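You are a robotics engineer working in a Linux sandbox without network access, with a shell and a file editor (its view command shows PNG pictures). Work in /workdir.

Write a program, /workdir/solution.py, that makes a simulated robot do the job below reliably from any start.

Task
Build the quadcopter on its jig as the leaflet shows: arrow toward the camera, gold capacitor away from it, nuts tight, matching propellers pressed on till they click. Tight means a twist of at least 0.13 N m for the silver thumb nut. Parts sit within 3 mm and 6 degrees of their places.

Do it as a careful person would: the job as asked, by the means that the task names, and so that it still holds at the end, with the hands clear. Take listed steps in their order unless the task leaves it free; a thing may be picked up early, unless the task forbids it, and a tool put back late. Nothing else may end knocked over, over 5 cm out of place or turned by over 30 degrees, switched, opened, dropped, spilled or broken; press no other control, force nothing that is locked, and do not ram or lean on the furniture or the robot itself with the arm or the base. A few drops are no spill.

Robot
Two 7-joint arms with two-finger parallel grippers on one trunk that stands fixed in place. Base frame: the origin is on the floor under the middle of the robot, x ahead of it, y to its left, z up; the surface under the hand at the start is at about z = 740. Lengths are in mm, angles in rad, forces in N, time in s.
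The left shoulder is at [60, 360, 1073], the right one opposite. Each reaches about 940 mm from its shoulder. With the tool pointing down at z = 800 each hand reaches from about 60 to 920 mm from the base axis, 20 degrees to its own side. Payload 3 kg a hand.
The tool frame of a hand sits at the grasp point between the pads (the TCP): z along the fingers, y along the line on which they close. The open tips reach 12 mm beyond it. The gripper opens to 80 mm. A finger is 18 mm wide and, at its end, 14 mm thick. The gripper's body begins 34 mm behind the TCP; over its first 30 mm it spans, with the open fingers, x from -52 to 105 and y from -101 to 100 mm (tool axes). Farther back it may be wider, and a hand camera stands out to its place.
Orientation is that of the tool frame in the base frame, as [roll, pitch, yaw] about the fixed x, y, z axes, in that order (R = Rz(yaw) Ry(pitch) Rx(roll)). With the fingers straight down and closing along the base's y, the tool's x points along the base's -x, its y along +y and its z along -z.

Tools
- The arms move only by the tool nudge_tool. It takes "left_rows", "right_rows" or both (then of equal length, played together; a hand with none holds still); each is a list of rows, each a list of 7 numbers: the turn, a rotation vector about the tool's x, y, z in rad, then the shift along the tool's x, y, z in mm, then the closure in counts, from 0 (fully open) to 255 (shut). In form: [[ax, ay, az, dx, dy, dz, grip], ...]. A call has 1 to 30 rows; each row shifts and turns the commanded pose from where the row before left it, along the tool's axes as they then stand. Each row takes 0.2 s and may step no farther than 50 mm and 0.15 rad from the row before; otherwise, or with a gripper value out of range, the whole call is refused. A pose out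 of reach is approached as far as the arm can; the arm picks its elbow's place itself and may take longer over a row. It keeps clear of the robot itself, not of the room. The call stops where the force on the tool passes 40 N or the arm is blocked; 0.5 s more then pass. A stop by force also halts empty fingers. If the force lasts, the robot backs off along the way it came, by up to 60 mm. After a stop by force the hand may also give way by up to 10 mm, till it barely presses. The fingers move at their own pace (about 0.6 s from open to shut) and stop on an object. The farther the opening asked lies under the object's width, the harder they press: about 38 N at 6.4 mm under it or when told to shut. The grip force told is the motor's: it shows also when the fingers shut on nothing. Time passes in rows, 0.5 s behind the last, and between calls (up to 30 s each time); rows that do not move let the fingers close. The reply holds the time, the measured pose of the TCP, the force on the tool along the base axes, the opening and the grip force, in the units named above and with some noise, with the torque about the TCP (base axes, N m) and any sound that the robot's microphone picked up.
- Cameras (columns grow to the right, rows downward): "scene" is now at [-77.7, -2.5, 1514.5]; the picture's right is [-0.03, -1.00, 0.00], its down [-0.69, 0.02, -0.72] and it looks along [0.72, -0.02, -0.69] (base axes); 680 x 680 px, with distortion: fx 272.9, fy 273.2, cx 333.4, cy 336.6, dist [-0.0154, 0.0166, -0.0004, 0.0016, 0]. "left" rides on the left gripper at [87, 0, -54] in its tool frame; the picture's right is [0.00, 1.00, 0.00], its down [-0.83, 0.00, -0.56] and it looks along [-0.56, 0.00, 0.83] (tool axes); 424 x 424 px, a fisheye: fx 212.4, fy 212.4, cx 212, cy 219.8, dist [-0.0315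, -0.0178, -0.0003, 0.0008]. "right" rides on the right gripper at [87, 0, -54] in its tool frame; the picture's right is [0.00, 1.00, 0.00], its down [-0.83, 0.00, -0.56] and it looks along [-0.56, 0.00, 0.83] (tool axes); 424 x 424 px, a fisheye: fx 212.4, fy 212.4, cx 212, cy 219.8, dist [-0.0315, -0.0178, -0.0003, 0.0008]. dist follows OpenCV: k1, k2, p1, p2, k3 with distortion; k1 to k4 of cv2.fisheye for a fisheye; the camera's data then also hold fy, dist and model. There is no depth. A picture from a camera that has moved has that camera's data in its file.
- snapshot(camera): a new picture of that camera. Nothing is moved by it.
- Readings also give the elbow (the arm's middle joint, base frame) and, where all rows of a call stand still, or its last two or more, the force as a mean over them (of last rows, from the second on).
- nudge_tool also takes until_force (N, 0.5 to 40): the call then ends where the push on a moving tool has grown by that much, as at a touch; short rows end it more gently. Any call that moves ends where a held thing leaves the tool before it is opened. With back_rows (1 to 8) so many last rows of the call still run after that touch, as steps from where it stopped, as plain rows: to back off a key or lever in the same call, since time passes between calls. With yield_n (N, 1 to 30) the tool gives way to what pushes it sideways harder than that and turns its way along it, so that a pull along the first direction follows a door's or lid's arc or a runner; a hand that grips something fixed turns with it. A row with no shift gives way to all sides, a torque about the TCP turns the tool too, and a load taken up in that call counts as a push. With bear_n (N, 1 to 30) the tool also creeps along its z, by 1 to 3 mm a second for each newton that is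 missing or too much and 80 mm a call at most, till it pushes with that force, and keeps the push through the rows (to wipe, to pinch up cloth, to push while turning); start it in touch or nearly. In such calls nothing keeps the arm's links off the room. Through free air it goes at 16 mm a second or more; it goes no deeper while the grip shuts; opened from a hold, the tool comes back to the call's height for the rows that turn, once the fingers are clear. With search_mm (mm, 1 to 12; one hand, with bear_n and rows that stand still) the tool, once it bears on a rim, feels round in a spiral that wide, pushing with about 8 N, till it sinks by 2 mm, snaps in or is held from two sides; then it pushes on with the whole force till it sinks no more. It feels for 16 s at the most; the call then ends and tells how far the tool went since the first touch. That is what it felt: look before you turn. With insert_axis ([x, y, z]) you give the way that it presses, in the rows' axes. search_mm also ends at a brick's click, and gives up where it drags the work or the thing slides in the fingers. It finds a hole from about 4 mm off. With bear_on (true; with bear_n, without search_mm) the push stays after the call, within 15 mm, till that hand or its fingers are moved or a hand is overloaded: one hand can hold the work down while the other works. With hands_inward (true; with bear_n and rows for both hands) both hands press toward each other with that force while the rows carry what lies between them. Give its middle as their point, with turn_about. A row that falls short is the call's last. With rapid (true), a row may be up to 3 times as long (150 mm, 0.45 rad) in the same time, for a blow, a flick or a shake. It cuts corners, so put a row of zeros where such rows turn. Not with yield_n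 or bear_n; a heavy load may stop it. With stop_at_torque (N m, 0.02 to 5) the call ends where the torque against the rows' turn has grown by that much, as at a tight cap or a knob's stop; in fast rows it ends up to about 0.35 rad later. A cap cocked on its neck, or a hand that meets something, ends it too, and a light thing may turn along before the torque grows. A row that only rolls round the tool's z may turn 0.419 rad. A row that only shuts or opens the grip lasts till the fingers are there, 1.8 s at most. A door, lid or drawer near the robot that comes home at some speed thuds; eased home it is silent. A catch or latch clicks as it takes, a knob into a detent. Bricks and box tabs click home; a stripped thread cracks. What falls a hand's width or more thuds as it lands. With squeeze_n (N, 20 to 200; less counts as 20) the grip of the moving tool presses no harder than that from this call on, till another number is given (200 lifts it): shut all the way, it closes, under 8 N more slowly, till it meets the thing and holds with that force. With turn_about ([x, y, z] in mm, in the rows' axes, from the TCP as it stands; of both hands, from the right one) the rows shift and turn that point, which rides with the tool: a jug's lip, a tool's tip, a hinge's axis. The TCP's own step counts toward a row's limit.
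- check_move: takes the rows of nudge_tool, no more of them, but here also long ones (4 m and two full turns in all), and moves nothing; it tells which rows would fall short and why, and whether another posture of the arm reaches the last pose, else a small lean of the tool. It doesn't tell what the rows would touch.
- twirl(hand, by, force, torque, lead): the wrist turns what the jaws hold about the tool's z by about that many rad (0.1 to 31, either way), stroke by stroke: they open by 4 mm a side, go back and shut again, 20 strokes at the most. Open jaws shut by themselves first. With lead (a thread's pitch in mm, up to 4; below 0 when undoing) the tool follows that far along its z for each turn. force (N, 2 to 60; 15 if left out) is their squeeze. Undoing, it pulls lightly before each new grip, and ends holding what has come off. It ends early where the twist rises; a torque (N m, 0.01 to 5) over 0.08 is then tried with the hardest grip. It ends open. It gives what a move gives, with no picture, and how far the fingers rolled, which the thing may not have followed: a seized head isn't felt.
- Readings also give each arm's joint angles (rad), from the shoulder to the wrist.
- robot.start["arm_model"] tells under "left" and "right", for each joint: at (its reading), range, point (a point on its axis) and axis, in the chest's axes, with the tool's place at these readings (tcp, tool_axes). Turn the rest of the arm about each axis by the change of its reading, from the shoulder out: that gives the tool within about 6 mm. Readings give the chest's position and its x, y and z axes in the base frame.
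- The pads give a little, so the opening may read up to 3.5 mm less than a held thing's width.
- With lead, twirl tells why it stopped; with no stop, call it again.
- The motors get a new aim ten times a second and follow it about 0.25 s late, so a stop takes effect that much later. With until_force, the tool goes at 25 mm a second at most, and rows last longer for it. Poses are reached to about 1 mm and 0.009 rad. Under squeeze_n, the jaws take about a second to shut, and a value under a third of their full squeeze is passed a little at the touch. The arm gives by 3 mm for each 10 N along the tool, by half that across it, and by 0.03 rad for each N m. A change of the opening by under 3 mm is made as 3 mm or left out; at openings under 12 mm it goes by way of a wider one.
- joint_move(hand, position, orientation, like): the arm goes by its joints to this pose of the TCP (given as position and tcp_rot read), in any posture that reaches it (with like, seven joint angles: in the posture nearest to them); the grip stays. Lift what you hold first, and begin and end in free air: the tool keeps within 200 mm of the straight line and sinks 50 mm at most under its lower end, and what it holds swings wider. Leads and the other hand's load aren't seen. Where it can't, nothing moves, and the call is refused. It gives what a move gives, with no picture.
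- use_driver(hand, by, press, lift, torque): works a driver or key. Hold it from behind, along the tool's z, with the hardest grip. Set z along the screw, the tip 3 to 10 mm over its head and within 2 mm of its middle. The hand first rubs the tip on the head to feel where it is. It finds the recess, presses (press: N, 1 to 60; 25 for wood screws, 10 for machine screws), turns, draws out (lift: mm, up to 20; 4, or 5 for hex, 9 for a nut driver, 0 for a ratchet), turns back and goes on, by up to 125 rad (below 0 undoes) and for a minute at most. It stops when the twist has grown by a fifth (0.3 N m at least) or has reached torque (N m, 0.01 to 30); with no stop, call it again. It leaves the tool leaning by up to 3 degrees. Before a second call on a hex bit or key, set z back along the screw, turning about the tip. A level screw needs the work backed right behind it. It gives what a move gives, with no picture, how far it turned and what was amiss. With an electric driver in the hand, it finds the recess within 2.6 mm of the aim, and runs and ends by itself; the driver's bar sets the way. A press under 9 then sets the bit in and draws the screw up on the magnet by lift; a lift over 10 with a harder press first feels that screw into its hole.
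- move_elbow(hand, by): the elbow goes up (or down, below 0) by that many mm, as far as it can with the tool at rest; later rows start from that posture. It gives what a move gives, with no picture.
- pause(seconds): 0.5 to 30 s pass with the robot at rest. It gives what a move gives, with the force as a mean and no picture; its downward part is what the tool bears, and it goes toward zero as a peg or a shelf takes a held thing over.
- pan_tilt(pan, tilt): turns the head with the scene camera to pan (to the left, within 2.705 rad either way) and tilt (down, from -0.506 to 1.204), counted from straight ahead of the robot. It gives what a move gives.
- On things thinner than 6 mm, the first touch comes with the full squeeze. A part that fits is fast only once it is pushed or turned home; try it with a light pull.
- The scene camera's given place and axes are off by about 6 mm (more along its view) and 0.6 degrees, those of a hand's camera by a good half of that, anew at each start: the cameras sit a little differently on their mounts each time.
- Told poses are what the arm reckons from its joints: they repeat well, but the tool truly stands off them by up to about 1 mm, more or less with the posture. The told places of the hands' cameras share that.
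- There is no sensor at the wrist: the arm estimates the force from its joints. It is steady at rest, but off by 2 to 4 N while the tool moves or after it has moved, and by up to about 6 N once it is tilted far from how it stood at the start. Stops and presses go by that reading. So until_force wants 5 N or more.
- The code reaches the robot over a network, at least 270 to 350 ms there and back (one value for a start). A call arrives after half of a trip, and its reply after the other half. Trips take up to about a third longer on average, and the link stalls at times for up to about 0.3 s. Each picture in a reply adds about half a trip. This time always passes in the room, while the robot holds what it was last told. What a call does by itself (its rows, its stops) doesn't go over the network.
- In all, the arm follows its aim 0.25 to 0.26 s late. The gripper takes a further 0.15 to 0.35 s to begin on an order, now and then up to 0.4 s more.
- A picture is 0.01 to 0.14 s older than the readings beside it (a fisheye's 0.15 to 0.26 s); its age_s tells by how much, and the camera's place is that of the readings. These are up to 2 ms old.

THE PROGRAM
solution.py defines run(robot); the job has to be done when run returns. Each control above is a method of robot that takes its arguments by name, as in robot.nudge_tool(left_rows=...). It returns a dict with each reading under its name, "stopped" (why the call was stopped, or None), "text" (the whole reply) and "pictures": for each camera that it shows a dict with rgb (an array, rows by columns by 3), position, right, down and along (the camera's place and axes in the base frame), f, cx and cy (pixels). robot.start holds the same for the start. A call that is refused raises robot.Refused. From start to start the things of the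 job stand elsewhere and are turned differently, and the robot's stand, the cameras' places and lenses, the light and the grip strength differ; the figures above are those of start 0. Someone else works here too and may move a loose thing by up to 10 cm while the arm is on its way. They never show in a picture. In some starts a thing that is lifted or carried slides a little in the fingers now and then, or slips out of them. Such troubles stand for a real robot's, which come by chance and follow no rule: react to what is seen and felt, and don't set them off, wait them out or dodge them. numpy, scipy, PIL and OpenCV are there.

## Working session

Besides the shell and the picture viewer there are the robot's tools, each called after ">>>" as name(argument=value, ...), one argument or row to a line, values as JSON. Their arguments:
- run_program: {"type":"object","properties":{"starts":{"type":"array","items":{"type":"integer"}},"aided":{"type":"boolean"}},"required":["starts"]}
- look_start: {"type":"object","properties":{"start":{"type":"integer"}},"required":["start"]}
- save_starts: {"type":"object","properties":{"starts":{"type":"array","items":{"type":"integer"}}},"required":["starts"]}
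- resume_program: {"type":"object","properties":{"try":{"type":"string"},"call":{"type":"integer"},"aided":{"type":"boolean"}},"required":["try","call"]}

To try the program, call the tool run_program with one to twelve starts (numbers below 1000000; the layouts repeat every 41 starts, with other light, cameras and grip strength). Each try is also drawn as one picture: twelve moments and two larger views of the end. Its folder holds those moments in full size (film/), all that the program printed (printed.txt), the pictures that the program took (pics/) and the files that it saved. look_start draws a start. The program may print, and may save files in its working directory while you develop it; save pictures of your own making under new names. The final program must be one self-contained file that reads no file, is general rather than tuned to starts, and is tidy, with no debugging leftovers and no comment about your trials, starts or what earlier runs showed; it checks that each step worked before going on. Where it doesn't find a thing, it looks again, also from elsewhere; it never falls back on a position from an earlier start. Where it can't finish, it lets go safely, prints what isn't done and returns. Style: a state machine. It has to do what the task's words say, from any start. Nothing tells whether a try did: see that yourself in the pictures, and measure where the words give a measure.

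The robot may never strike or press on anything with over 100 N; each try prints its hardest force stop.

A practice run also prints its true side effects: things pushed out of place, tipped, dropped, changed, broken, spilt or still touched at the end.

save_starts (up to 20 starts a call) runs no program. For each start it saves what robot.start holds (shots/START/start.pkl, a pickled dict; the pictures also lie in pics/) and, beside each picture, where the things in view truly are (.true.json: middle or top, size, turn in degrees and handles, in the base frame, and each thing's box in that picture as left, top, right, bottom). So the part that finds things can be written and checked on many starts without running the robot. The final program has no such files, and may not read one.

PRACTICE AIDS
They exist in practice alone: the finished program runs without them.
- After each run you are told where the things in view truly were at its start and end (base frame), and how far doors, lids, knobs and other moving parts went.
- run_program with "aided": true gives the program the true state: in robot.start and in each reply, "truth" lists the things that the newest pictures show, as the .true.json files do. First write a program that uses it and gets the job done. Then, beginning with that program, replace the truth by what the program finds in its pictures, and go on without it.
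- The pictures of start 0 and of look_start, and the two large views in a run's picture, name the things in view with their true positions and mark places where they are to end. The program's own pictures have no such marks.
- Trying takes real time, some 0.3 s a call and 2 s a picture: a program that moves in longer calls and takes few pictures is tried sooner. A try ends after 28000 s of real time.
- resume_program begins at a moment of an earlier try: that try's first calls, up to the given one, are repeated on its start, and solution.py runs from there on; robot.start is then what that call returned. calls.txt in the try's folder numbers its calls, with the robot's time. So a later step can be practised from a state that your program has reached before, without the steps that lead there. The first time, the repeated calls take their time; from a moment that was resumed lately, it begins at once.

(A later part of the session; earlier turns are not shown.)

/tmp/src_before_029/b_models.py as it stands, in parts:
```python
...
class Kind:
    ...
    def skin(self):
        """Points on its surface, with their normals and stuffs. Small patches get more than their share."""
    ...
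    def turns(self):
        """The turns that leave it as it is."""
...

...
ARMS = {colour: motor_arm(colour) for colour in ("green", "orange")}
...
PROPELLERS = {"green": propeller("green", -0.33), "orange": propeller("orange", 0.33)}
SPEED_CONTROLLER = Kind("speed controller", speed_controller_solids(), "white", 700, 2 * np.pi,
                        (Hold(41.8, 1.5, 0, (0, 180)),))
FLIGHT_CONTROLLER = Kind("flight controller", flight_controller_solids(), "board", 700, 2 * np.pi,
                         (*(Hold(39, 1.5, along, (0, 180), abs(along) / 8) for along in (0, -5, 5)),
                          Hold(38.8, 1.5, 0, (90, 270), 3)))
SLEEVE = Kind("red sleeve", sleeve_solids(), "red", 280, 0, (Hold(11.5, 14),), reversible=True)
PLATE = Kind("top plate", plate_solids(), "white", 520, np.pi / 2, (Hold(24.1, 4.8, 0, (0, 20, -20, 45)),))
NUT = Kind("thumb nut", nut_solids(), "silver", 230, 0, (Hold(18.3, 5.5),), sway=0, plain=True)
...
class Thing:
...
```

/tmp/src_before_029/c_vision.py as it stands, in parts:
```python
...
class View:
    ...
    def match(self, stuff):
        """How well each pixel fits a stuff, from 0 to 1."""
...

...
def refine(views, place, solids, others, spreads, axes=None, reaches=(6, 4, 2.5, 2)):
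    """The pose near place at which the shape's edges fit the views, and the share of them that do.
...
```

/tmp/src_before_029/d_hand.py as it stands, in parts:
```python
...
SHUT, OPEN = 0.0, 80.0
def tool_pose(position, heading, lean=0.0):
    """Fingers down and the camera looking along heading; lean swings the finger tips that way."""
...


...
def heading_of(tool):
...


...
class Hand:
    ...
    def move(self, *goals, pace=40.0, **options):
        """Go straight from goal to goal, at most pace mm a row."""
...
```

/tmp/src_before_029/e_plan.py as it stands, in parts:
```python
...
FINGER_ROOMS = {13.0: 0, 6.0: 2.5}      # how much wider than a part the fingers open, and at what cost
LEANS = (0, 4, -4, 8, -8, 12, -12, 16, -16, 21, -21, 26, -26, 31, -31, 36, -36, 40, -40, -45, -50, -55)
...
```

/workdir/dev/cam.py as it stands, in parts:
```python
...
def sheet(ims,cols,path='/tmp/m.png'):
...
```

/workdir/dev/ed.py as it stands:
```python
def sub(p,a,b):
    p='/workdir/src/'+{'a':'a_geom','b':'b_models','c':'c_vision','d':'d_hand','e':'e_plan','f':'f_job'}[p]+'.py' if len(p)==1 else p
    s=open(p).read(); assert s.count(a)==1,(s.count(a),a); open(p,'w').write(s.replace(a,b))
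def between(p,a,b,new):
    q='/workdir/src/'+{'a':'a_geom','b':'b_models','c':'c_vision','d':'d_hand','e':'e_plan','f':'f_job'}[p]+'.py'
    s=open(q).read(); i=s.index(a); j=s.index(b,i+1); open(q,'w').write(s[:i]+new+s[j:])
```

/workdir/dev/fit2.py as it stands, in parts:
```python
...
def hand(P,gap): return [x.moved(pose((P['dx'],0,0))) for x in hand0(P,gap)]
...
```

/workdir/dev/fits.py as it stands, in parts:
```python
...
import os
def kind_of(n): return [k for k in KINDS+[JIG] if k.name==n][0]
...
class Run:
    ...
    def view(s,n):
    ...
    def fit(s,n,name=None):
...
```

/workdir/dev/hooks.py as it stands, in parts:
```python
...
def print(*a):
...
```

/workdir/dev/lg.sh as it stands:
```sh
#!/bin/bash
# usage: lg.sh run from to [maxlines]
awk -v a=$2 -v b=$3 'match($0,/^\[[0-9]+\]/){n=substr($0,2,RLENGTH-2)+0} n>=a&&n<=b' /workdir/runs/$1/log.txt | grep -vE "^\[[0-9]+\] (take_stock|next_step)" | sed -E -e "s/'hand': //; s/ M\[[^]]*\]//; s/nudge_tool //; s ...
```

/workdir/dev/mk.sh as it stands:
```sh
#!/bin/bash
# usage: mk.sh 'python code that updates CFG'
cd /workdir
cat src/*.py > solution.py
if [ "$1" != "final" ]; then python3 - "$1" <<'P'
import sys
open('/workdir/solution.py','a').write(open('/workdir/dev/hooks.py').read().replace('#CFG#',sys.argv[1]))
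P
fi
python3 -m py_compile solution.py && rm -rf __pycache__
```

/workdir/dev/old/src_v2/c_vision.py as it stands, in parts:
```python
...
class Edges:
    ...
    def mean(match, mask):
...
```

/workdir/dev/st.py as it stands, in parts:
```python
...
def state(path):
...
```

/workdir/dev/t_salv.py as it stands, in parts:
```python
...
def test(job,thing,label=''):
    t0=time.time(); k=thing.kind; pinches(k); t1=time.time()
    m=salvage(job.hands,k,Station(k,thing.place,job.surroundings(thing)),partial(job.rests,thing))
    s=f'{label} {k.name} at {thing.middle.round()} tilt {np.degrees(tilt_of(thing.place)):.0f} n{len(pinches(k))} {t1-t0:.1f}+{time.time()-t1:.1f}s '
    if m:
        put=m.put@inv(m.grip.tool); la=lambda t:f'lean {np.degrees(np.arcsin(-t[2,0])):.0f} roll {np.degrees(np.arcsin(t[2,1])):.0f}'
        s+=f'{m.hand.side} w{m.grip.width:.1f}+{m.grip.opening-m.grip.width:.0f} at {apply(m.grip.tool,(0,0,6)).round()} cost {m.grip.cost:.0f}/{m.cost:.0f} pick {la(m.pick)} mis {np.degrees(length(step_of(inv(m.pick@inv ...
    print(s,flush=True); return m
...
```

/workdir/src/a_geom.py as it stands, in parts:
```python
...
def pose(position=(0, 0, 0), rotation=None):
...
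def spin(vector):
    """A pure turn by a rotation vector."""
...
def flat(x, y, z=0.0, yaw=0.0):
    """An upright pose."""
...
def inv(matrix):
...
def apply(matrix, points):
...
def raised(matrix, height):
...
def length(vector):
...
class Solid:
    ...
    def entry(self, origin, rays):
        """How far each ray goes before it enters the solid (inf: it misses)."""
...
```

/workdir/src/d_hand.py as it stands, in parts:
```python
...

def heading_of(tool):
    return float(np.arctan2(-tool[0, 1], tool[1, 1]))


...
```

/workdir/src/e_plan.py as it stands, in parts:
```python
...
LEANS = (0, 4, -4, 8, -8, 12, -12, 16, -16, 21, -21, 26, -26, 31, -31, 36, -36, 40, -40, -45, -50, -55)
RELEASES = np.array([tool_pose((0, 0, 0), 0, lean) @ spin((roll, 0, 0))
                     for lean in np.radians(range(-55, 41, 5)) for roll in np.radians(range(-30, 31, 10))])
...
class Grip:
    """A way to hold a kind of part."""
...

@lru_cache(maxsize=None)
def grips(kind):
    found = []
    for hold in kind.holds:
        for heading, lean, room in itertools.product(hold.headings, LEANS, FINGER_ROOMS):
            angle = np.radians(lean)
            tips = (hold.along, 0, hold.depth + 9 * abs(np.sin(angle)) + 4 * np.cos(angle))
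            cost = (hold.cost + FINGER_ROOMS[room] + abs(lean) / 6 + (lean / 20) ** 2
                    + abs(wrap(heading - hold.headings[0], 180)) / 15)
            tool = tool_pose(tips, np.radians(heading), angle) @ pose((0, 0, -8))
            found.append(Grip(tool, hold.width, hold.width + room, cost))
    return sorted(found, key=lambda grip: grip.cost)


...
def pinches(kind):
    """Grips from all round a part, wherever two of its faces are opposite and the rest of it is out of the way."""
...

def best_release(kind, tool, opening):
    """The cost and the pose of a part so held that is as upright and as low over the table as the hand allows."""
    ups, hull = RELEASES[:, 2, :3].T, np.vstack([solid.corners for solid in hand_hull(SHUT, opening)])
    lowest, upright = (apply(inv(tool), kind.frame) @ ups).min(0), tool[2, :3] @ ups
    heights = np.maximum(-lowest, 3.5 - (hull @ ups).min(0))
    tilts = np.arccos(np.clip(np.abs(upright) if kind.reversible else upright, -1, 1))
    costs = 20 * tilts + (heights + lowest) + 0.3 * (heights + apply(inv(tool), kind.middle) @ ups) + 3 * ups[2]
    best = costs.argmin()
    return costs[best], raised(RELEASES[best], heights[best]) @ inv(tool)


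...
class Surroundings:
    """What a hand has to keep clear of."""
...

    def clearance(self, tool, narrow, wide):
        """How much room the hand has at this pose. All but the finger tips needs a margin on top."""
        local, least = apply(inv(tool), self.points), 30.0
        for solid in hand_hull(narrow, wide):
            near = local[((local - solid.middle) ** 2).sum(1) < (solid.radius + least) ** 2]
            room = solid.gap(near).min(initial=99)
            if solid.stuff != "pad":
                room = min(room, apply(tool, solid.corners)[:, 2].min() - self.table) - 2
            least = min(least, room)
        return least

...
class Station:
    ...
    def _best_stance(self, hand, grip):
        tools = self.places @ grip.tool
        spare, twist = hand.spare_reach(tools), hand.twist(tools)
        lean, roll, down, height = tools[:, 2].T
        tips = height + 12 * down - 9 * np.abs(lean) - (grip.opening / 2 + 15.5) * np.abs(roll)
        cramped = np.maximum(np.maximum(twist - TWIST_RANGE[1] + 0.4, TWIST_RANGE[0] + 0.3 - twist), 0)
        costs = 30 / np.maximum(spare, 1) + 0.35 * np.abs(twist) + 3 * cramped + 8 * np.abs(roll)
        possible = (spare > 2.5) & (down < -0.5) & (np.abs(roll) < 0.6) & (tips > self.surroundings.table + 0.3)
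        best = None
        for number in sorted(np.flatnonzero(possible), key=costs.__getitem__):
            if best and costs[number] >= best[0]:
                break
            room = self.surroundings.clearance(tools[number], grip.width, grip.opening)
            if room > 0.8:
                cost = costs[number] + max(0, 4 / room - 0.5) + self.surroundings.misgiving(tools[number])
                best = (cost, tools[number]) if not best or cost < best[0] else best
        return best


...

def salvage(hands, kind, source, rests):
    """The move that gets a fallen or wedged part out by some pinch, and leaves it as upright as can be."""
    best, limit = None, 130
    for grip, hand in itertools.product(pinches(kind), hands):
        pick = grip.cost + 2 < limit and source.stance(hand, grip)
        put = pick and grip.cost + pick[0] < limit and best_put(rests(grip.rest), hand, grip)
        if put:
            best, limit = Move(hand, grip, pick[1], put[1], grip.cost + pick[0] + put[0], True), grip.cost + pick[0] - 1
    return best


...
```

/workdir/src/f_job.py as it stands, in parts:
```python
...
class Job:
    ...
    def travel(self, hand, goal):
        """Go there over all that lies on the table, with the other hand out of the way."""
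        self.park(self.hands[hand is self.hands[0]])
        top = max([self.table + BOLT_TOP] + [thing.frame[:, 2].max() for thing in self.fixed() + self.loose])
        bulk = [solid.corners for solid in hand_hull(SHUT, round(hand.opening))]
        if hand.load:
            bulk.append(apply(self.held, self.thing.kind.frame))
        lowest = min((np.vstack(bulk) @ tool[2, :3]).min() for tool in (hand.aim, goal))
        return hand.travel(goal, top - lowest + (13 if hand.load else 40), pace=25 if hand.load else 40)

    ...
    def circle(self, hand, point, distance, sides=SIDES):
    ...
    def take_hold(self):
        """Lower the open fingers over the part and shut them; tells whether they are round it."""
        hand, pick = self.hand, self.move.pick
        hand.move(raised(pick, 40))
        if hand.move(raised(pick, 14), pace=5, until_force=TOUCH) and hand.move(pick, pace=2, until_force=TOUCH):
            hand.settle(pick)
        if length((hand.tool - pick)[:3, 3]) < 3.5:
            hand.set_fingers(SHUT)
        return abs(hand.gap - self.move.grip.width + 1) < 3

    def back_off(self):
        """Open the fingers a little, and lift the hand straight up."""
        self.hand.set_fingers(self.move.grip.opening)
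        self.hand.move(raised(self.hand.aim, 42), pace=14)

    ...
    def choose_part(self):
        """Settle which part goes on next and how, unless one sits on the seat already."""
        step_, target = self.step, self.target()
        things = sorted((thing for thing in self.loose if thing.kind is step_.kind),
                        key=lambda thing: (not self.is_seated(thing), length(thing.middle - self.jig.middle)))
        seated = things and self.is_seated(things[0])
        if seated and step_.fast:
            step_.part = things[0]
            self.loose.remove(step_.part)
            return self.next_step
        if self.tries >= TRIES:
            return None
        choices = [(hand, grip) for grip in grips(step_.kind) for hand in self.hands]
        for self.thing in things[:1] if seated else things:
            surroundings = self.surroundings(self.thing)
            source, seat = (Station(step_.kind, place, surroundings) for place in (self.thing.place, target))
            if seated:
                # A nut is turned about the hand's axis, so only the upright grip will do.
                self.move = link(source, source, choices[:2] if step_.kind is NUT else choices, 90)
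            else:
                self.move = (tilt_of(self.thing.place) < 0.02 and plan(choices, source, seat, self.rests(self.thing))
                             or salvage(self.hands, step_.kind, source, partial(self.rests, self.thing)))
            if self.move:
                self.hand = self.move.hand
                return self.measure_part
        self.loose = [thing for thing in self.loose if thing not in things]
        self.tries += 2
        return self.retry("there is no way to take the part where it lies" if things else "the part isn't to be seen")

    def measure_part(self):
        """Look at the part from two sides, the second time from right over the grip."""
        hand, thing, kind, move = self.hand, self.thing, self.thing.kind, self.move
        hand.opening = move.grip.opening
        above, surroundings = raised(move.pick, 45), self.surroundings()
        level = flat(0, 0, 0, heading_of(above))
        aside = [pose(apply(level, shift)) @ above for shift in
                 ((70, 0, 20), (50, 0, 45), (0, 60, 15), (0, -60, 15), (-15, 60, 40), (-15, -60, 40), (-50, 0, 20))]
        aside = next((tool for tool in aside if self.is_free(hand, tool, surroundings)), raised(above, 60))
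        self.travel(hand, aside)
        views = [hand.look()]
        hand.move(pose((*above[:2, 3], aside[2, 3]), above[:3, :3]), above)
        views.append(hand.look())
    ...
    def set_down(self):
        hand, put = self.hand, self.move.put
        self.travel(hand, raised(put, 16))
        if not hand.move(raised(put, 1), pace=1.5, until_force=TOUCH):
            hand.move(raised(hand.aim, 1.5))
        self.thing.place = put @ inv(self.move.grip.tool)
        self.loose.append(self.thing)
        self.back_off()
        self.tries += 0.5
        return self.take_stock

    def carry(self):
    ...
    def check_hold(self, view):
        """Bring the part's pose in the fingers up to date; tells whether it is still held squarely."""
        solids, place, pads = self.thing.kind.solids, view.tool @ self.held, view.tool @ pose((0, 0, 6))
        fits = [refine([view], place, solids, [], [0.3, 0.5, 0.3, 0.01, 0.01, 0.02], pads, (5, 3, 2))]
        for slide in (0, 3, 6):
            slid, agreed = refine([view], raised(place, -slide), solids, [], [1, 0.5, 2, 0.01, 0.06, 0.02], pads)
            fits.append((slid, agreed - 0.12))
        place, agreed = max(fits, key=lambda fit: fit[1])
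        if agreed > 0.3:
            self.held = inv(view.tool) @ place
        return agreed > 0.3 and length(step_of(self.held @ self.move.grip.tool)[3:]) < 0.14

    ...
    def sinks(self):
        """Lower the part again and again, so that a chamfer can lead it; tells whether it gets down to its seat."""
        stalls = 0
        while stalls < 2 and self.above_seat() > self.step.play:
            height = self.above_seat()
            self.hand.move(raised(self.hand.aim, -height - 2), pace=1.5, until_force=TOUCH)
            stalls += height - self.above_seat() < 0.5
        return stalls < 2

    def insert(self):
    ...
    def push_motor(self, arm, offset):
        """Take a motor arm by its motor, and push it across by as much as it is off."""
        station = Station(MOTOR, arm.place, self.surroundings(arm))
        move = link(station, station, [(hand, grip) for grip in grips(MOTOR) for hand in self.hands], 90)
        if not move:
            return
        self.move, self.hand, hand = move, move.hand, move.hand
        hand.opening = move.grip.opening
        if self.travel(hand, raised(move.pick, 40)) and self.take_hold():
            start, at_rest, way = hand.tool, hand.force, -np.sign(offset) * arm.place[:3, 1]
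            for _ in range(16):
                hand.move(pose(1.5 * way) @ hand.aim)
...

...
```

View /tmp/m.png

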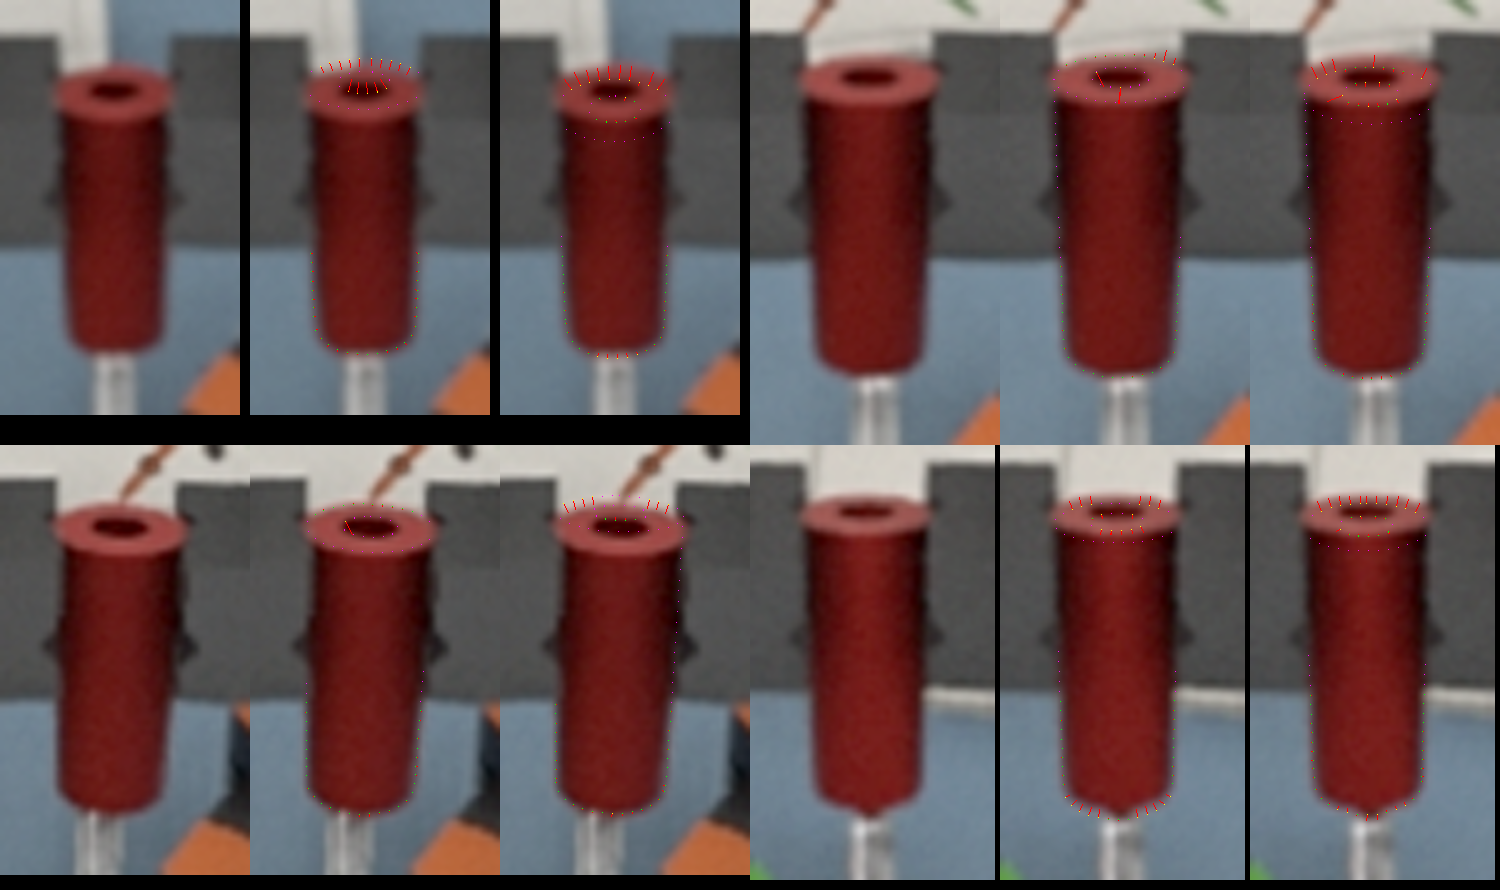

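```bash
cd /workdir/dev && cat > t_h3.py <<'P'
from fits import *
import re
def hold(view,place,solids,pivot,xs):
    pads=view.tool @ pose((0, 0, 6))
    fits = [refine([view], place, solids, [], [0.3, 0.5, 0.3, 0.01, min(pivot,0.01), 0.02], pads, (5, 3, 2))]
    for slide in (0, 3, 6):
        slid, agreed = refine([view], raised(place, -slide), solids, [], [xs, 0.5, 2, 0.01, pivot, 0.02], pads)
        fits.append((slid, agreed - 0.12))
    return max(fits, key=lambda fit: fit[1])
rows=[]
for d in sorted(glob.glob('/workdir/runs/02[078]_*')):
    if not os.path.exists(d+'/fits.pkl'): continue
    r=Run(d); L=open(d+'/log.txt').read().splitlines()
    for i,l in enumerate(L):
        m=re.match(r'\[(\d+)\] align (.*(sleeve|nut)) \(',l)
        if not m or 'refine' not in L[i+1]: continue
        n=int(re.findall(r'\[(\d+)\] d',L[i+1])[0]); v=r.view(n)
        F=[f for f in r.fits if [x[0] for x in f['views']]==[n] and 'jig' not in f['kind']]; k=kind_of(F[0]['kind'][0]); p0=F[0]['place']
        out=[]
        for pivot,xs in ((0.06,1),(0.002,1),(0.002,0.3)):
            p,a=hold(v,p0,k.solids,pivot,xs); e=flat(0,0,0,-heading_of(v.tool))[:3,:3]@(p-p0)[:3,3]; out.append(np.r_[e,a])
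        rows.append((k.name,out))
        if max(abs(o[0]) for o in out)>1.2 or max(abs(o[2]) for o in out)>2: print(d[-11:],n,m[2],*out)
for name in ('red sleeve','thumb nut'):
    A=np.array([o for k,o in rows if k==name]); print(name,len(A),'mean',A.mean(0).ravel(),'\n sd',A.std(0).ravel(),'min a',A[:,:,3].min(0))
P
OMP_NUM_THREADS=1 python3 t_h3.py | cut -c1-200
```

```text
020_start57 234 far left sleeve [ 2.44  0.15 -0.06  0.56] [0.58 0.12 0.9  0.66] [-0.12  0.1   1.29  0.58]
020_start57 259 far right sleeve [ 2.93  0.05 -1.89  0.69] [0.21 0.03 0.13 0.65] [0.21 0.03 0.13 0.65]
020_start62 220 far right sleeve [-1.99  0.14  0.48  0.75] [-0.31  0.08 -0.55  0.61] [-0.31  0.08 -0.55  0.61]
020_start75 257 near right sleeve [ 0.38 -0.2  -7.13  0.81] [ 0.14 -0.19 -7.26  0.82] [ 0.02 -0.19 -7.17  0.82]
027_start62 197 far left sleeve [ 1.29 -0.12 -1.86  0.68] [ 0.86 -0.12 -2.05  0.72] [ 0.21 -0.1  -1.29  0.6 ]
027_start62 218 far right sleeve [-2.44  0.02  1.06  0.73] [-0.23 -0.06 -0.25  0.62] [-0.23 -0.06 -0.25  0.62]
027_start75 263 far left sleeve [ 1.91 -0.12 -0.64  0.63] [ 0.21 -0.1   0.43  0.74] [ 0.21 -0.1   0.43  0.74]
028_start62 204 far left sleeve [-2.32 -0.02  0.66  0.83] [-0.2  -0.1  -0.19  0.73] [-0.2  -0.1  -0.19  0.73]
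028_start87 245 far right sleeve [ 2.19 -0.03 -1.59  0.74] [ 0.02 -0.02  0.01  0.59] [ 0.02 -0.02  0.01  0.59]
028_start88 316 far right sleeve [ 3.03 -0.04 -3.41  0.65] [ 0.66 -0.04 -1.61  0.57] [ 0.2  -0.04 -1.3   0.57]
028_start88 402 far right sleeve [ 3.34 -0.   -3.6   0.62] [ 0.93 -0.01 -1.71  0.54] [ 0.24 -0.01 -1.32  0.54]
red sleeve 85 mean [ 0.12 -0.01 -0.18  0.82  0.04 -0.02 -0.11  0.82  0.01 -0.02 -0.09  0.82] 
 sd [0.87 0.12 1.05 0.11 0.27 0.12 0.92 0.11 0.22 0.12 0.89 0.12] min a [0.56 0.54 0.54]
thumb nut 71 mean [ 0.06 -0.03  0.17  0.85  0.09 -0.03  0.17  0.85  0.08 -0.03  0.18  0.85] 
 sd [0.22 0.06 0.44 0.16 0.22 0.06 0.45 0.16 0.21 0.06 0.47 0.16] min a [0.5 0.5 0.5]
```

```bash
cd /workdir/dev && python3 - <<'P'
from ed import *
between('e','@lru_cache(maxsize=None)\ndef pinches','def best_release','''def pinches(kind, place):
    """Grips on a part that lies anyhow: across any two faces, wherever the rest of it is out of the way."""
    rng, itself, down = np.random.default_rng(0), Surroundings(kind.frame, -np.inf, []), -place[2, :3]
    for point, normal in zip(*kind.skin[:2]):
        width = 200 - min(solid.entry(point - 200 * normal, normal[None])[0] for solid in kind.solids)
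        if not 2 < width < OPEN - max(FINGER_ROOMS) or abs(normal @ down) > ROLL:
            continue
        middle, wide = point - normal * width / 2, round(width + max(FINGER_ROOMS))
        for across in normal * rng.choice((1, -1), (96 // min(len(kind.turns()), 8), 1)):
            level = np.cross(across, down) / length(np.cross(across, down))
            lean, aside, depth = rng.uniform((np.radians(min(LEANS)), -6, 3), (np.radians(max(LEANS)), 6, 10))
            tool = (pose(middle, np.column_stack([level, across, np.cross(level, across)]))
                    @ spin((0, -lean, 0)) @ pose((aside, 0, depth - 12)))
            if itself.clearance(tool, round(width + 2.5), wide, margin=0) > 0:
                cost, rest = best_release(kind, tool, wide)
                cost += 20 / depth + 12 / width + length(middle - kind.middle) / 6
                for room, more in FINGER_ROOMS.items():
                    yield Grip(tool, width, round(width + room), cost + more, rest)


''')
sub('e','def clearance(self, tool, narrow, wide):','def clearance(self, tool, narrow, wide, margin=2):')
sub('e','- self.table) - 2','- self.table) - margin')
sub('e','np.abs(roll) < 0.6','np.abs(roll) < ROLL')
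sub('e','RELEASES = np','ROLL = 0.6                              # how far the line on which the fingers close may slope\nRELEASES = np')
sub('e','def salvage(hands, kind, source, rests):','def salvage(hands, thing, source, rests):')
sub('e','''    for grip, hand in itertools.product(pinches(kind), hands):''','''    for grip, hand in itertools.product(sorted(pinches(thing.kind, thing.place), key=lambda grip: grip.cost), hands):''')
sub('f','salvage(self.hands, step_.kind,','salvage(self.hands, self.thing,')
sub('f','''        fits = [refine([view], place, solids, [], [0.3, 0.5, 0.3, 0.01, 0.01, 0.02], pads, (5, 3, 2))]
''','''        # The hand's own camera can't tell how a round part leans toward it.
        pivot = 0.06 if self.thing.kind.period else 0.002
        fits = [refine([view], place, solids, [], [0.3, 0.5, 0.3, 0.01, pivot / 6, 0.02], pads, (5, 3, 2))]
''')
sub('f','[1, 0.5, 2, 0.01, 0.06, 0.02], pads)','[0.7, 0.5, 2, 0.01, pivot, 0.02], pads)')
sub('f','''        return stalls < 2
''','''        return stalls < 2 and length((self.hand.tool @ self.held - self.seat)[:2, 3]) < 4.5
''')
sub('/workdir/dev/t_salv.py','pinches(k); t1','n=len(list(pinches(k,thing.place))); t1')
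sub('/workdir/dev/t_salv.py','{len(pinches(k))}','{n}')
sub('/workdir/dev/t_salv.py','salvage(job.hands,k,','salvage(job.hands,thing,')
P
export OMP_NUM_THREADS=1; timeout 550 python3 t_salv.py 028_start79 028_start84 028_start85 028_start88 028_start62 027_start75; grep -h "part vs seat" ../runs/02[78]*/log.txt | awk -F'[][]' '{split($2,a," "); if (a[3]<8) {d=sqrt(a[1]^2+a[2]^2); if (d>2.2) print d, $2}}' | sort -n | tail
```

```text
94 green motor arm at [675. 235. 774.] tilt 90 n11344 4.6+4.9s left w26.7+13 at [ 0.  1. 17.] cost 16/29 pick lean 30 roll 17 mis 0 put lean -55 roll -0 [783. 209. 762.] tilt 3 fall 0
199 orange motor arm at [695. -88. 751.] tilt 140 n1554 1.9+2.0s right w26.7+13 at [ 0. -4. 20.] cost 45/55 pick lean -18 roll 1 mis 0 put lean 40 roll -0 [ 695. -173.  769.] tilt 83 fall 0
273 orange motor arm at [695. -88. 751.] tilt 140 n1554 1.9+2.0s right w26.7+13 at [ 0. -4. 20.] cost 45/55 pick lean -18 roll 1 mis 0 put lean 40 roll -0 [609. -29. 769.] tilt 83 fall 0
350 orange motor arm at [695. -89. 747.] tilt 141 n1594 2.0+2.1s right w26.7+13 at [ 1. -5. 19.] cost 43/56 pick lean 7 roll -5 mis 0 put lean -55 roll -11 [581. -61. 770.] tilt 78 fall 0
467 orange motor arm at [667. 621. 793.] tilt 82 n9178 4.7+4.8s left w26.7+13 at [-0.  0. 13.] cost 15/26 pick lean 35 roll 0 mis 0 put lean -45 roll 0 [632. 575. 759.] tilt 2 fall 0
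113 orange motor arm at [803. -82. 754.] tilt 92 n11324 4.7+5.5s right w5.9+13 at [-61.   2.   3.] cost 33/48 pick lean 12 roll -2 mis 0 put lean 0 roll 30 [591. -79. 768.] tilt 60 fall 0
175 orange motor arm at [803. -82. 754.] tilt 92 n11324 4.8+5.4s right w5.9+13 at [-61.   2.   3.] cost 33/48 pick lean 12 roll -2 mis 0 put lean 0 roll 30 [571.  19. 768.] tilt 60 fall 0
193 orange motor arm at [794. -73. 761.] tilt 93 n11696 5.3+11.4s right w5.9+13 at [-83.   4.   3.] cost 39/52 pick lean 36 roll -3 mis 0 put lean 25 roll 27 [558.  -5. 776.] tilt 63 fall 0
208 orange motor arm at [788. -68. 765.] tilt 95 n11710 5.3+12.0s right w5.9+13 at [-80.  -9.   3.] cost 39/52 pick lean 35 roll -5 mis 0 put lean 35 roll 24 [564.  -9. 775.] tilt 66 fall 0
223 orange motor arm at [790. -70. 763.] tilt 91 n11722 5.1+7.9s right w5.9+13 at [-81.  -8.   3.] cost 37/52 pick lean 12 roll -1 mis 0 put lean 15 roll 29 [560.  -4. 771.] tilt 61 fall 0
359 thumb nut at [ 600. -203.  755.] tilt 180 n2168 0.6+3.4s left w18.2+13 at [-0.  0.  3.] cost 43/53 pick lean -53 roll 0 mis 0 put lean 30 roll 0 [583. -40. 759.] tilt 97 fall 3
408 thumb nut at [ 600. -203.  755.] tilt 180 n2168 0.5+3.3s left w18.2+13 at [-0.  0.  3.] cost 43/53 pick lean -53 roll 0 mis 0 put lean 30 roll 0 [ 583. -100.  759.] tilt 97 fall 3
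455 thumb nut at [ 600. -203.  755.] tilt 180 n2168 0.5+3.4s left w18.2+13 at [-0.  0.  3.] cost 43/53 pick lean -53 roll 0 mis 0 put lean 30 roll 0 [ 583. -100.  759.] tilt 97 fall 3
527 thumb nut at [ 600. -203.  755.] tilt 180 n2168 0.5+3.5s left w18.2+13 at [-0.  0.  3.] cost 43/53 pick lean -53 roll 0 mis 0 put lean 30 roll 0 [583. -40. 759.] tilt 97 fall 3
183 orange motor arm at [695.  55. 815.] tilt 13 n8954 3.8+3.9s left w15.3+13 at [-36.   0.   5.] cost 10/21 pick lean -12 roll 1 mis 0 put lean 5 roll 0 [581.  49. 757.] tilt 5 fall 0
369 red sleeve at [773. -29. 783.] tilt 2 n4080 0.9+15.0s left w11.5+13 at [-0. -1. 22.] cost 7/18 pick lean 26 roll -1 mis 0 put lean 25 roll 0 [ 709. -139.  769.] tilt 1 fall 0
389 red sleeve at [ 750. -120.  756.] tilt 0 n4080 0.8+0.8s right w11.5+13 at [-1.  1. 13.] cost 5/12 pick lean -5 roll -0 mis 0 put lean -5 roll -0 [ 750. -140.  760.] tilt 0 fall 0
495 red sleeve at [ 704. -364.  766.] tilt 16 n4080 0.8+70.2s 
519 red sleeve at [ 704. -364.  766.] tilt 16 n4080 0.7+69.2s 
545 red sleeve at [ 704. -364.  766.] tilt 16 n4080 0.7+67.8s 
1137 green propeller at [681.  -2. 794.] tilt 0 n674 0.7+0.7s left w17.0+13 at [-4. -3. 15.] cost 5/15 pick lean -13 roll -0 mis 0 put lean -15 roll 0 [587.  -0. 762.] tilt 2 fall 0
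311 top plate at [695.  -4. 804.] tilt 31 n1092 0.3+0.3s left w24.0+13 at [ 6.  1. 11.] cost 3/13 pick lean 39 roll 10 mis 0 put lean 10 roll -0 [595.   0. 757.] tilt 0 fall 0
110 orange motor arm at [528. 148. 746.] tilt 90 n11404 4.6+4.7s right w26.7+6 at [ 1.  2. 16.] cost 26/36 pick lean 23 roll 9 mis 0 put lean -55 roll -0 [608.  88. 768.] tilt 12 fall 0
116 orange motor arm at [527. 149. 756.] tilt 90 n11410 4.7+4.8s right w26.7+13 at [ 0. -0. 20.] cost 16/28 pick lean 35 roll -13 mis 0 put lean -55 roll -0 [590.  89. 764.] tilt 1 fall 0
366 top plate at [ 750. -120.  748.] tilt 0 n1196 0.3+0.3s right w24.0+13 at [ 1. -7. 13.] cost 4/12 pick lean 19 roll 0 mis 0 put lean 19 roll -1 [ 750. -115.  759.] tilt 1 fall 0
2.27343 -0.94  2.07 -0.74  0.65 -0.39 -0.04
4.11206 -3.87  1.39 -0.4   0.38 -0.12  0.  
6.41194 -6.39  0.53  0.57  0.04  0.12 -0.  
```

```bash
cd /workdir/dev && python3 - <<'P'
from ed import *
sub('f','[:2, 3]) < 4.5','[:2, 3]) < 3.5')
sub('f','''        lowest = min((np.vstack(bulk) @ tool[2, :3]).min() for tool in (hand.aim, goal))
''','''        ups = np.linspace(hand.aim[2, :3], goal[2, :3], 5)
        lowest = (np.vstack(bulk) @ ups.T / length(ups)).min()
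''')
sub('f','''        self.thing.place = put @ inv(self.move.grip.tool)
        self.loose.append(self.thing)
''','''        self.thing.place = put @ inv(self.move.grip.tool)
        if self.move.grip.rest is None:
            self.loose.append(self.thing)
        else:
            self.lost = self.thing.middle
''')
P
cd .. && dev/mk.sh "CFG.update(resume='/workdir/runs/028_start79/states/199_choose_part.pkl', call0=199, stop=\"job.step.name=='near right motor arm'\")"
```

```text
(no output)
```

>>> resume_program(
  try="028_start79",
  call=199,
  aided=true,
)

```text
start 79: the program ran to its end; ended at 568 s after 58 calls; force stops 0; side effects: none; picture: runs/029_start79/film.png
truly, at the start (base frame, mm): orange motor arm middle [662.0, 377.0, 778.0], turned 4.0 degrees; green motor arm middle [666.0, 317.0, 778.0], turned 4.0 degrees; orange motor arm middle [675.0, 198.0, 778.0], turned 4.0 degrees; green motor arm middle [671.0, 258.0, 778.0], turned 4.0 degrees; speed controller middle [773.0, -252.0, 763.0], turned -92.0 degrees; flight controller middle [859.0, -254.0, 763.0], turned -92.0 degrees; top plate middle [816.0, -378.0, 765.0], turned -92.0 degrees; red sleeve middle [690.0, -234.0, 763.0], turned -92.0 degrees; red sleeve middle [688.0, -294.0, 763.0], turned -92.0 degrees; red sleeve middle [686.0, -354.0, 763.0], turned -92.0 degrees; red sleeve middle [685.0, -414.0, 763.0], turned -92.0 degrees; small orange propeller middle [863.0, 369.0, 750.0], turned 0.0 degrees; small green propeller middle [846.0, 437.0, 750.0], turned -27.0 degrees; small orange propeller middle [913.0, 278.0, 750.0], turned -1.0 degrees; small green propeller middle [820.0, 129.0, 750.0], turned -31.0 degrees; silver thumb nut middle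 [625.0, -233.0, 755.0], turned 178.0 degrees
truly, at the end (base frame, mm): orange motor arm middle [662.0, 377.0, 778.0], turned 4.0 degrees; green motor arm middle [666.0, 317.0, 778.0], turned 4.0 degrees; orange motor arm middle [804.0, -53.0, 779.0], turned -45.0 degrees; green motor arm middle [804.0, 54.0, 779.0], turned 45.0 degrees; speed controller middle [773.0, -252.0, 763.0], turned -92.0 degrees; flight controller middle [859.0, -254.0, 763.0], turned -92.0 degrees; top plate middle [816.0, -378.0, 765.0], turned -92.0 degrees; red sleeve middle [690.0, -235.0, 763.0], turned -92.0 degrees; red sleeve middle [688.0, -295.0, 763.0], turned -92.0 degrees; red sleeve middle [686.0, -355.0, 763.0], turned -92.0 degrees; red sleeve middle [685.0, -414.0, 763.0], turned -92.0 degrees; small orange propeller middle [863.0, 369.0, 750.0], turned 0.0 degrees; small green propeller middle [846.0, 437.0, 750.0], turned -27.0 degrees; small orange propeller middle [913.0, 278.0, 750.0], turned -1.0 degrees; small green propeller middle [820.0, 129.0, 750.0], turned -31.0 degrees; silver thumb nut middle [625.0, -233.0, 755.0], turned 178.0 degrees
far right motor arm: the fingers didn't get round the part as they should
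far right motor arm: the part slipped out of the fingers
```

```bash
cd /workdir && W=170 dev/lg.sh 029_start79 0 2000 3000 | grep -v "refine" | head -70
```

```text
[199] choose_part far right motor arm
 plan right grip [ -0.84 -8.55 -16.31 -97.89 -88.72 -53.39] open 13 cost 54.9 ASIDE [ 694.67 -173.45 769.15] twist 28 spare 73
[199] measure_part far right motor arm
[204] grasp far right motor arm
 #206 {uf: 7.0} -> p[694.5, -138.0, 777.5] F[2.8, 1.4, -1.7] g39.6/0.1 {'stopped': 'r6 changed'
 PRINT far right motor arm: the fingers didn't get round the part as they should
[208] choose_part far right motor arm
 plan right grip [ 6.33 -8.38 -5.15 -32.57 118.8 83.32] open 6 cost 61.9 ASIDE [ 693.61 -163.18 776.84] twist -102 spare 31
[208] measure_part far right motor arm
[215] grasp far right motor arm
 #217 {uf: 7.0} -> p[687.3, -129.3, 781.5] F[1.5, 2.9, -1.2] g36.6/0.0 {}
 #218 {uf: 7.0} -> p[687.4, -129.3, 766.9] F[1.2, 2.0, -1.3] g36.6/0.0 {}
 held [ 0.27 -0.01 1.78 -0.2 -0.07 -0.37] gap 25.4
[220] set_down far right motor arm
 DROPPED far right motor arm set_down [ 693.2 -163.6 792.8]
[221] recover far right motor arm
 PRINT far right motor arm: the part slipped out of the fingers
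[223] search far right motor arm
 orange motor arm [711.03 380.5 761.02 4.2 ] tilt 0
 orange motor arm [ 698.56 -185.17 739.76 -97.73] tilt 0
[235] choose_part far right motor arm
 plan right grip [ 43.66 0. -15.01 18.82 0. -179.01] open 13 cost 10.4 twist -59 spare 97
[235] measure_part far right motor arm
[240] grasp far right motor arm
 #242 {uf: 7.0} -> p[703.9, -142.4, 768.6] F[2.6, 0.6, -0.8] g28.1/0.0 {}
 #243 {uf: 7.0} -> p[704.2, -142.5, 755.0] F[-0.1, 1.5, 0.4] g28.1/0.0 {}
 held [-0.37 0.12 -0.09 0.11 0.08 -0.1 ] gap 13.9
[245] carry far right motor arm
[247] align far right motor arm
 part vs seat [ 0.1 0.27 54.32 0.25 0.16 -0.21] held [ 0.08 -0.08 0.61 0.05 -0.01 -0.07]
[252] insert far right motor arm
 #253 {uf: 7.0} -> p[807.1, -56.8, 790.6] F[0.4, -0.2, 0.7] g13.9/40.1 {}
 #254 {uf: 7.0} -> p[807.6, -56.6, 778.2] F[1.1, -0.4, 0.6] g13.9/40.0 {}
 part vs seat [ 0.06 0.07 -0.29 0.25 0.04 -0.21] held [ 0.08 -0.08 0.61 0.05 -0.01 -0.07]
[254] let_go far right motor arm
[256] inspect far right motor arm
[257] choose_part far right motor arm
```

```bash
cd /workdir/dev && python3 - <<'P'
from ed import *
sub('d','def heading_of(tool):','''def backed(tool, distance):
    return tool @ pose((0, 0, -distance))


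def heading_of(tool):''')
sub('e','cost += 20 / depth + 12 / width + length(middle - kind.middle) / 6','cost += 15 / depth + 15 / (9 - abs(aside)) + 12 / width + length(middle - kind.middle) / 6')
sub('e','tool = tool_pose(tips, np.radians(heading), angle) @ pose((0, 0, -8))','tool = backed(tool_pose(tips, np.radians(heading), angle), 8)')
sub('f','''        hand.move(raised(pick, 40))
        if hand.move(raised(pick, 14), pace=5''','''        hand.move(backed(pick, 40))
        if hand.move(backed(pick, 14), pace=5''')
sub('f','''and lift the hand straight up."""''','''and draw the hand straight back."""''')
sub('f','raised(self.hand.aim, 42)','backed(self.hand.aim, 42)')
sub('f','raised(move.pick, 45)','backed(move.pick, 45)')
sub('f','raised(move.pick, 40)','backed(move.pick, 40)')
P
cd .. && dev/mk.sh "CFG.update(resume='/workdir/runs/028_start85/states/527_choose_part.pkl', call0=527, stop=\"name=='tighten'\")"; ls runs/028_start85/states | grep ^52
```

```text
526_inspect.pkl
527_choose_part.pkl
527_search.pkl
```

>>> resume_program(
  try="028_start85",
  call=527,
  aided=true,
)

```text
start 85: the program ran to its end; ended at 1664 s after 66 calls; force stops 0; side effects: quad nut0 is still touched; picture: runs/030_start85/film.png
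truly, at the start (base frame, mm): orange motor arm middle [676.0, 357.0, 778.0], turned -9.0 degrees; green motor arm middle [666.0, 298.0, 778.0], turned -9.0 degrees; orange motor arm middle [648.0, 179.0, 778.0], turned -9.0 degrees; green motor arm middle [657.0, 239.0, 778.0], turned -9.0 degrees; speed controller middle [745.0, -180.0, 763.0], turned -77.0 degrees; flight controller middle [829.0, -160.0, 763.0], turned -77.0 degrees; top plate middle [818.0, -291.0, 765.0], turned -77.0 degrees; red sleeve middle [660.0, -184.0, 763.0], turned -77.0 degrees; red sleeve middle [673.0, -243.0, 763.0], turned -77.0 degrees; red sleeve middle [687.0, -301.0, 763.0], turned -77.0 degrees; red sleeve middle [701.0, -360.0, 763.0], turned -77.0 degrees; small orange propeller middle [845.0, 330.0, 750.0], turned -7.0 degrees; small green propeller middle [941.0, 386.0, 750.0], turned 1.0 degrees; small orange propeller middle [868.0, 169.0, 750.0], turned -8.0 degrees; small green propeller middle [859.0, 257.0, 750.0], turned -14.0 degrees; silver thumb nut middle [597.0, -199.0, 755.0], turned -167.0 degrees
truly, at the end (base frame, mm): orange motor arm middle [698.0, 55.0, 780.0], turned 132.0 degrees; green motor arm middle [694.0, -53.0, 780.0], turned -138.0 degrees; orange motor arm middle [803.0, -54.0, 780.0], turned -45.0 degrees; green motor arm middle [803.0, 53.0, 780.0], turned 46.0 degrees; speed controller middle [754.0, -1.0, 774.0], turned -91.0 degrees; flight controller middle [750.0, -1.0, 783.0], turned -91.0 degrees; top plate middle [750.0, 0.0, 806.0], turned -91.0 degrees; red sleeve middle [782.0, 31.0, 784.0], turned -70.0 degrees; red sleeve middle [781.0, -33.0, 784.0], turned -98.0 degrees; red sleeve middle [717.0, -32.0, 784.0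], turned -63.0 degrees; red sleeve middle [719.0, 32.0, 784.0], turned -94.0 degrees; small orange propeller middle [845.0, 330.0, 750.0], turned -7.0 degrees; small green propeller middle [941.0, 386.0, 750.0], turned 1.0 degrees; small orange propeller middle [868.0, 169.0, 750.0], turned -8.0 degrees; small green propeller middle [859.0, 257.0, 750.0], turned -14.0 degrees; silver thumb nut middle [718.0, 32.0, 809.0], turned 116.0 degrees
near left nut: the part slipped out of the fingers
```

```bash
cd /workdir && W=170 dev/lg.sh 030_start85 0 2000 3000 | grep -v "refine" | head -70
```

```text
[527] choose_part near left nut
 plan left grip [ -4.06 -2.17 0.17 -146.58 -36.72 -72.56] open 13 cost 54.0 ASIDE [582.93 -40. 758.64] twist -109 spare 104
[527] measure_part near left nut
[536] grasp near left nut
 #538 {uf: 7.0} -> p[584.9, -199.4, 772.9] F[0.0, 0.6, 1.7] g31.9/0.1 {}
 #539 {uf: 7.0} -> p[595.2, -202.5, 764.2] F[-0.2, 2.7, 3.7] g31.9/0.1 {}
 held [-0.21 0.04 0.66 0.62 0.08 -0.01] gap 17.6
[544] set_down near left nut
 #546 {} -> p[583.1, -40.8, 775.6] F[0.3, -0.5, 0.8] g0.0/27.1 {'stopped': 'stopped in row 19 (left hand): the held thing left the tool; the commanded pose is now the mea
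 DROPPED near left nut set_down [583.1 -40.8 775.6]
[546] recover near left nut
 PRINT near left nut: the part slipped out of the fingers
[548] search near left nut
 thumb nut [611.44 -41.19 738.66 21.7 ] tilt 0
[565] choose_part near left nut
 plan left grip [ -0. 0. -17.5 0. 0. 0. ] open 13 cost 1.1 twist 13 spare 115
[565] measure_part near left nut
[569] grasp near left nut
 #571 {uf: 7.0} -> p[611.2, -41.5, 771.3] F[0.6, -1.3, -0.4] g31.9/0.2 {}
 #572 {uf: 7.0} -> p[611.6, -41.4, 757.2] F[1.9, -0.2, -0.8] g31.9/0.0 {}
 held [-0.14 0.01 -0.47 0.03 -0.11 -0.11] gap 18.0
[574] carry near left nut
[578] align near left nut
 part vs seat [ 0.53 0.12 15.42 0.18 -0.09 0. ] held [ 0.05 0. -0.14 0.03 -0.11 -0.1 ]
[580] insert near left nut
 #581 {uf: 7.0} -> p[718.2, 31.5, 818.5] F[-3.2, 1.9, 5.4] g18.0/34.7 {}
 part vs seat [ 0.32 0.43 -0.18 0.07 -0.09 0. ] held [ 0.05 0. -0.14 0.03 -0.11 -0.1 ]
[581] let_go near left nut
[583] inspect near left nut
[584] choose_part near left nut
 plan left grip [ -0. 0. -17.5 0. 0. 0. ] open 13 cost 1.6 twist -4 spare 70
[584] measure_part near left nut
[589] grasp near left nut
 #591 {uf: 7.0} -> p[718.6, 31.1, 829.6] F[-0.9, 0.6, -0.8] g31.0/0.1 {}
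 #592 {uf: 7.0} -> p[718.7, 31.3, 814.9] F[0.2, -0.6, 0.0] g31.0/0.1 {}
 held [ 0.14 0.03 -0.58 0.09 0. -0.11] gap 18.2
[593] tighten near left nut
```

```bash
cd /workdir && sed -n '538,549p' runs/030_start85/calls.txt | cut -c1-260; grep "#546" runs/030_start85/log.txt | cut -c1-600; cd dev; cat > t_v.py <<'P'
from fits import *
r=Run(sys.argv[1]); ims=[]
for n in map(int,sys.argv[2:]):
    v=r.view(n); ims.append(cv2.resize(gam(np.clip(v.rgb*190,0,255),.75),None,fx=1.4,fy=1.4)[::-1,::-1])
sheet(ims,3)
P
python3 -c "
from fits import *
r=Run('030_start85'); print([v[0] for v in r.views])"
```

```text
538 1556.6 s nudge_tool
539 1559.1 s nudge_tool
540 1560.2 s nudge_tool
541 1561.2 s nudge_tool
542 1562.3 s nudge_tool
543 1564.0 s nudge_tool
544 1565.6 s nudge_tool
545 1572.4 s nudge_tool
546 1577.0 s nudge_tool
547 1578.7 s nudge_tool
548 1580.3 s nudge_tool
549 1582.5 s nudge_tool
   #546 t1577.0 nudge_tool {} -> p[583.1, -40.8, 775.6] F[0.3, -0.5, 0.8] M[0.17, 0.14, 0.06] g0.0/27.1 {'stopped': 'stopped in row 19 (left hand): the held thing left the tool; the commanded pose is now the measured one', 'stopped in row 19 (left hand)': 'the held thing left the tool; the commanded pose is now the measured one'}
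[534, 536, 553, 558, 561, 563, 565, 567, 569, 579, 584, 587, 589]
```

```bash
cd /workdir/dev && python3 - <<'P'
from ed import *
sub('e','''            lean, aside, depth = rng.uniform((np.radians(min(LEANS)), -6, 3), (np.radians(max(LEANS)), 6, 10))
''','''            lean, aside, depth = np.radians(rng.uniform(min(LEANS), max(LEANS))), rng.uniform(-5, 5), rng.uniform(5, 12)
''')
sub('e','15 / depth + 15 / (9 - abs(aside))','20 / (depth - 3) + 20 / (7.5 - abs(aside))')
P
cat >> t_salv.py <<'P'
P
cat > t_s2.py <<'P'
from t_salv import *
import matplotlib; matplotlib.use('Agg')
P
python3 -c "import matplotlib" 2>&1; cat > t_s2.py <<'P'
from t_salv import *
def sketch(k,g):
    im=np.full((330,330,3),255,np.uint8); f=lambda p:(int(165+6*p[0]),int(150+6*p[1]))
    L=apply(inv(g.tool),k.frame); rng=np.random.default_rng(0)
    for s in k.solids:
        c=apply(inv(g.tool),s.corners); cv2.polylines(im,[cv2.convexHull(np.array([f(p) for p in c[:,[0,2]]]))],True,(150,150,150))
    for p in L:
        if abs(abs(p[1])-g.width/2)<.8: cv2.circle(im,f(p[[0,2]]),2,(255,0,0),-1)
    cv2.rectangle(im,f((-8.7,-4.7)),f((8.7,10.7)),(0,0,255),1); return im
ims=[]
job=state('/workdir/runs/028_start85/states/527_choose_part.pkl'); job.loose=[]
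def lie(k,rot,at):
    p=pose((*at,0))@rot; return Thing(k,raised(p,job.table-apply(p,k.frame)[:,2].min()))
R=lambda a,b,c: flat(0,0,0,np.radians(c))@spin((0,np.radians(b),0))@spin((np.radians(a),0,0))
for k,rot in [(NUT,R(180,0,0)),(NUT,R(90,0,20)),(NUT,R(90,0,200)),(SLEEVE,R(90,0,50)),(ARMS['green'],R(90,0,70)),(ARMS['green'],R(141,0,90)),(ARMS['green'],R(180,-13,90)),(PROPELLERS['green'],R(90,0,80)),(PROPELLERS['green'],R(180,-12,80)),(PROPELLERS['green'],R(153,0,80)),(SPEED_CONTROLLER,R(180,0,30)),(FLIGHT_CONTROLLER,R(180,0,30)),(PLATE,R(162,0,0))]:
    t=lie(k,rot,(720,330)); job.loose=[t]; m=test(job,t)
    if m: ims.append(sketch(k,m.grip))
sheet(ims,5)
P
OMP_NUM_THREADS=1 timeout 570 python3 t_s2.py
```

```text
Traceback (most recent call last):
  File "<string>", line 1, in <module>
    import matplotlib
ModuleNotFoundError: No module named 'matplotlib'
 thumb nut at [720. 330. 748.] tilt 180 n2160 0.5+2.3s 
 thumb nut at [723. 323. 749.] tilt 90 n1392 0.4+0.5s left w15.1+13 at [-2.  4.  8.] cost 39/51 pick lean -1 roll 0 mis 0 put lean 15 roll 10 [787. 178. 760.] tilt 80 fall 1
 thumb nut at [717. 337. 749.] tilt 90 n1392 0.4+0.6s left w15.1+13 at [-2.  4.  8.] cost 39/51 pick lean -1 roll 0 mis 0 put lean 15 roll 10 [787. 178. 760.] tilt 80 fall 1
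 red sleeve at [732. 320. 746.] tilt 90 n2280 0.5+0.9s 
 green motor arm at [718. 279. 754.] tilt 90 n10888 4.7+5.0s left w5.9+13 at [-54.   3.   3.] cost 36/52 pick lean 14 roll -0 mis 0 put lean 5 roll -30 [595.   8. 767.] tilt 60 fall 0
 green motor arm at [730. 281. 754.] tilt 141 n876 1.8+1.9s 
 green motor arm at [720. 286. 745.] tilt 167 n7250 3.3+5.1s left w26.7+13 at [-0.  0.  6.] cost 54/68 pick lean -53 roll -6 mis 0 put lean 40 roll 23 [749. 138. 817.] tilt 72 fall 0
 green propeller at [730. 328. 749.] tilt 90 n864 0.6+0.7s 
 green propeller at [720. 332. 751.] tilt 168 n476 0.6+1.4s left w17.1+13 at [-2.  0.  3.] cost 53/67 pick lean -41 roll -1 mis 0 put lean 40 roll 23 [780. 184. 798.] tilt 83 fall 0
 green propeller at [724. 329. 750.] tilt 153 n616 0.6+0.7s 
 speed controller at [724. 332. 745.] tilt 180 n2002 2.4+2.5s 
 flight controller at [720. 330. 745.] tilt 180 n2498 2.4+2.6s 
 top plate at [720. 328. 751.] tilt 162 n684 0.3+0.5s 
```

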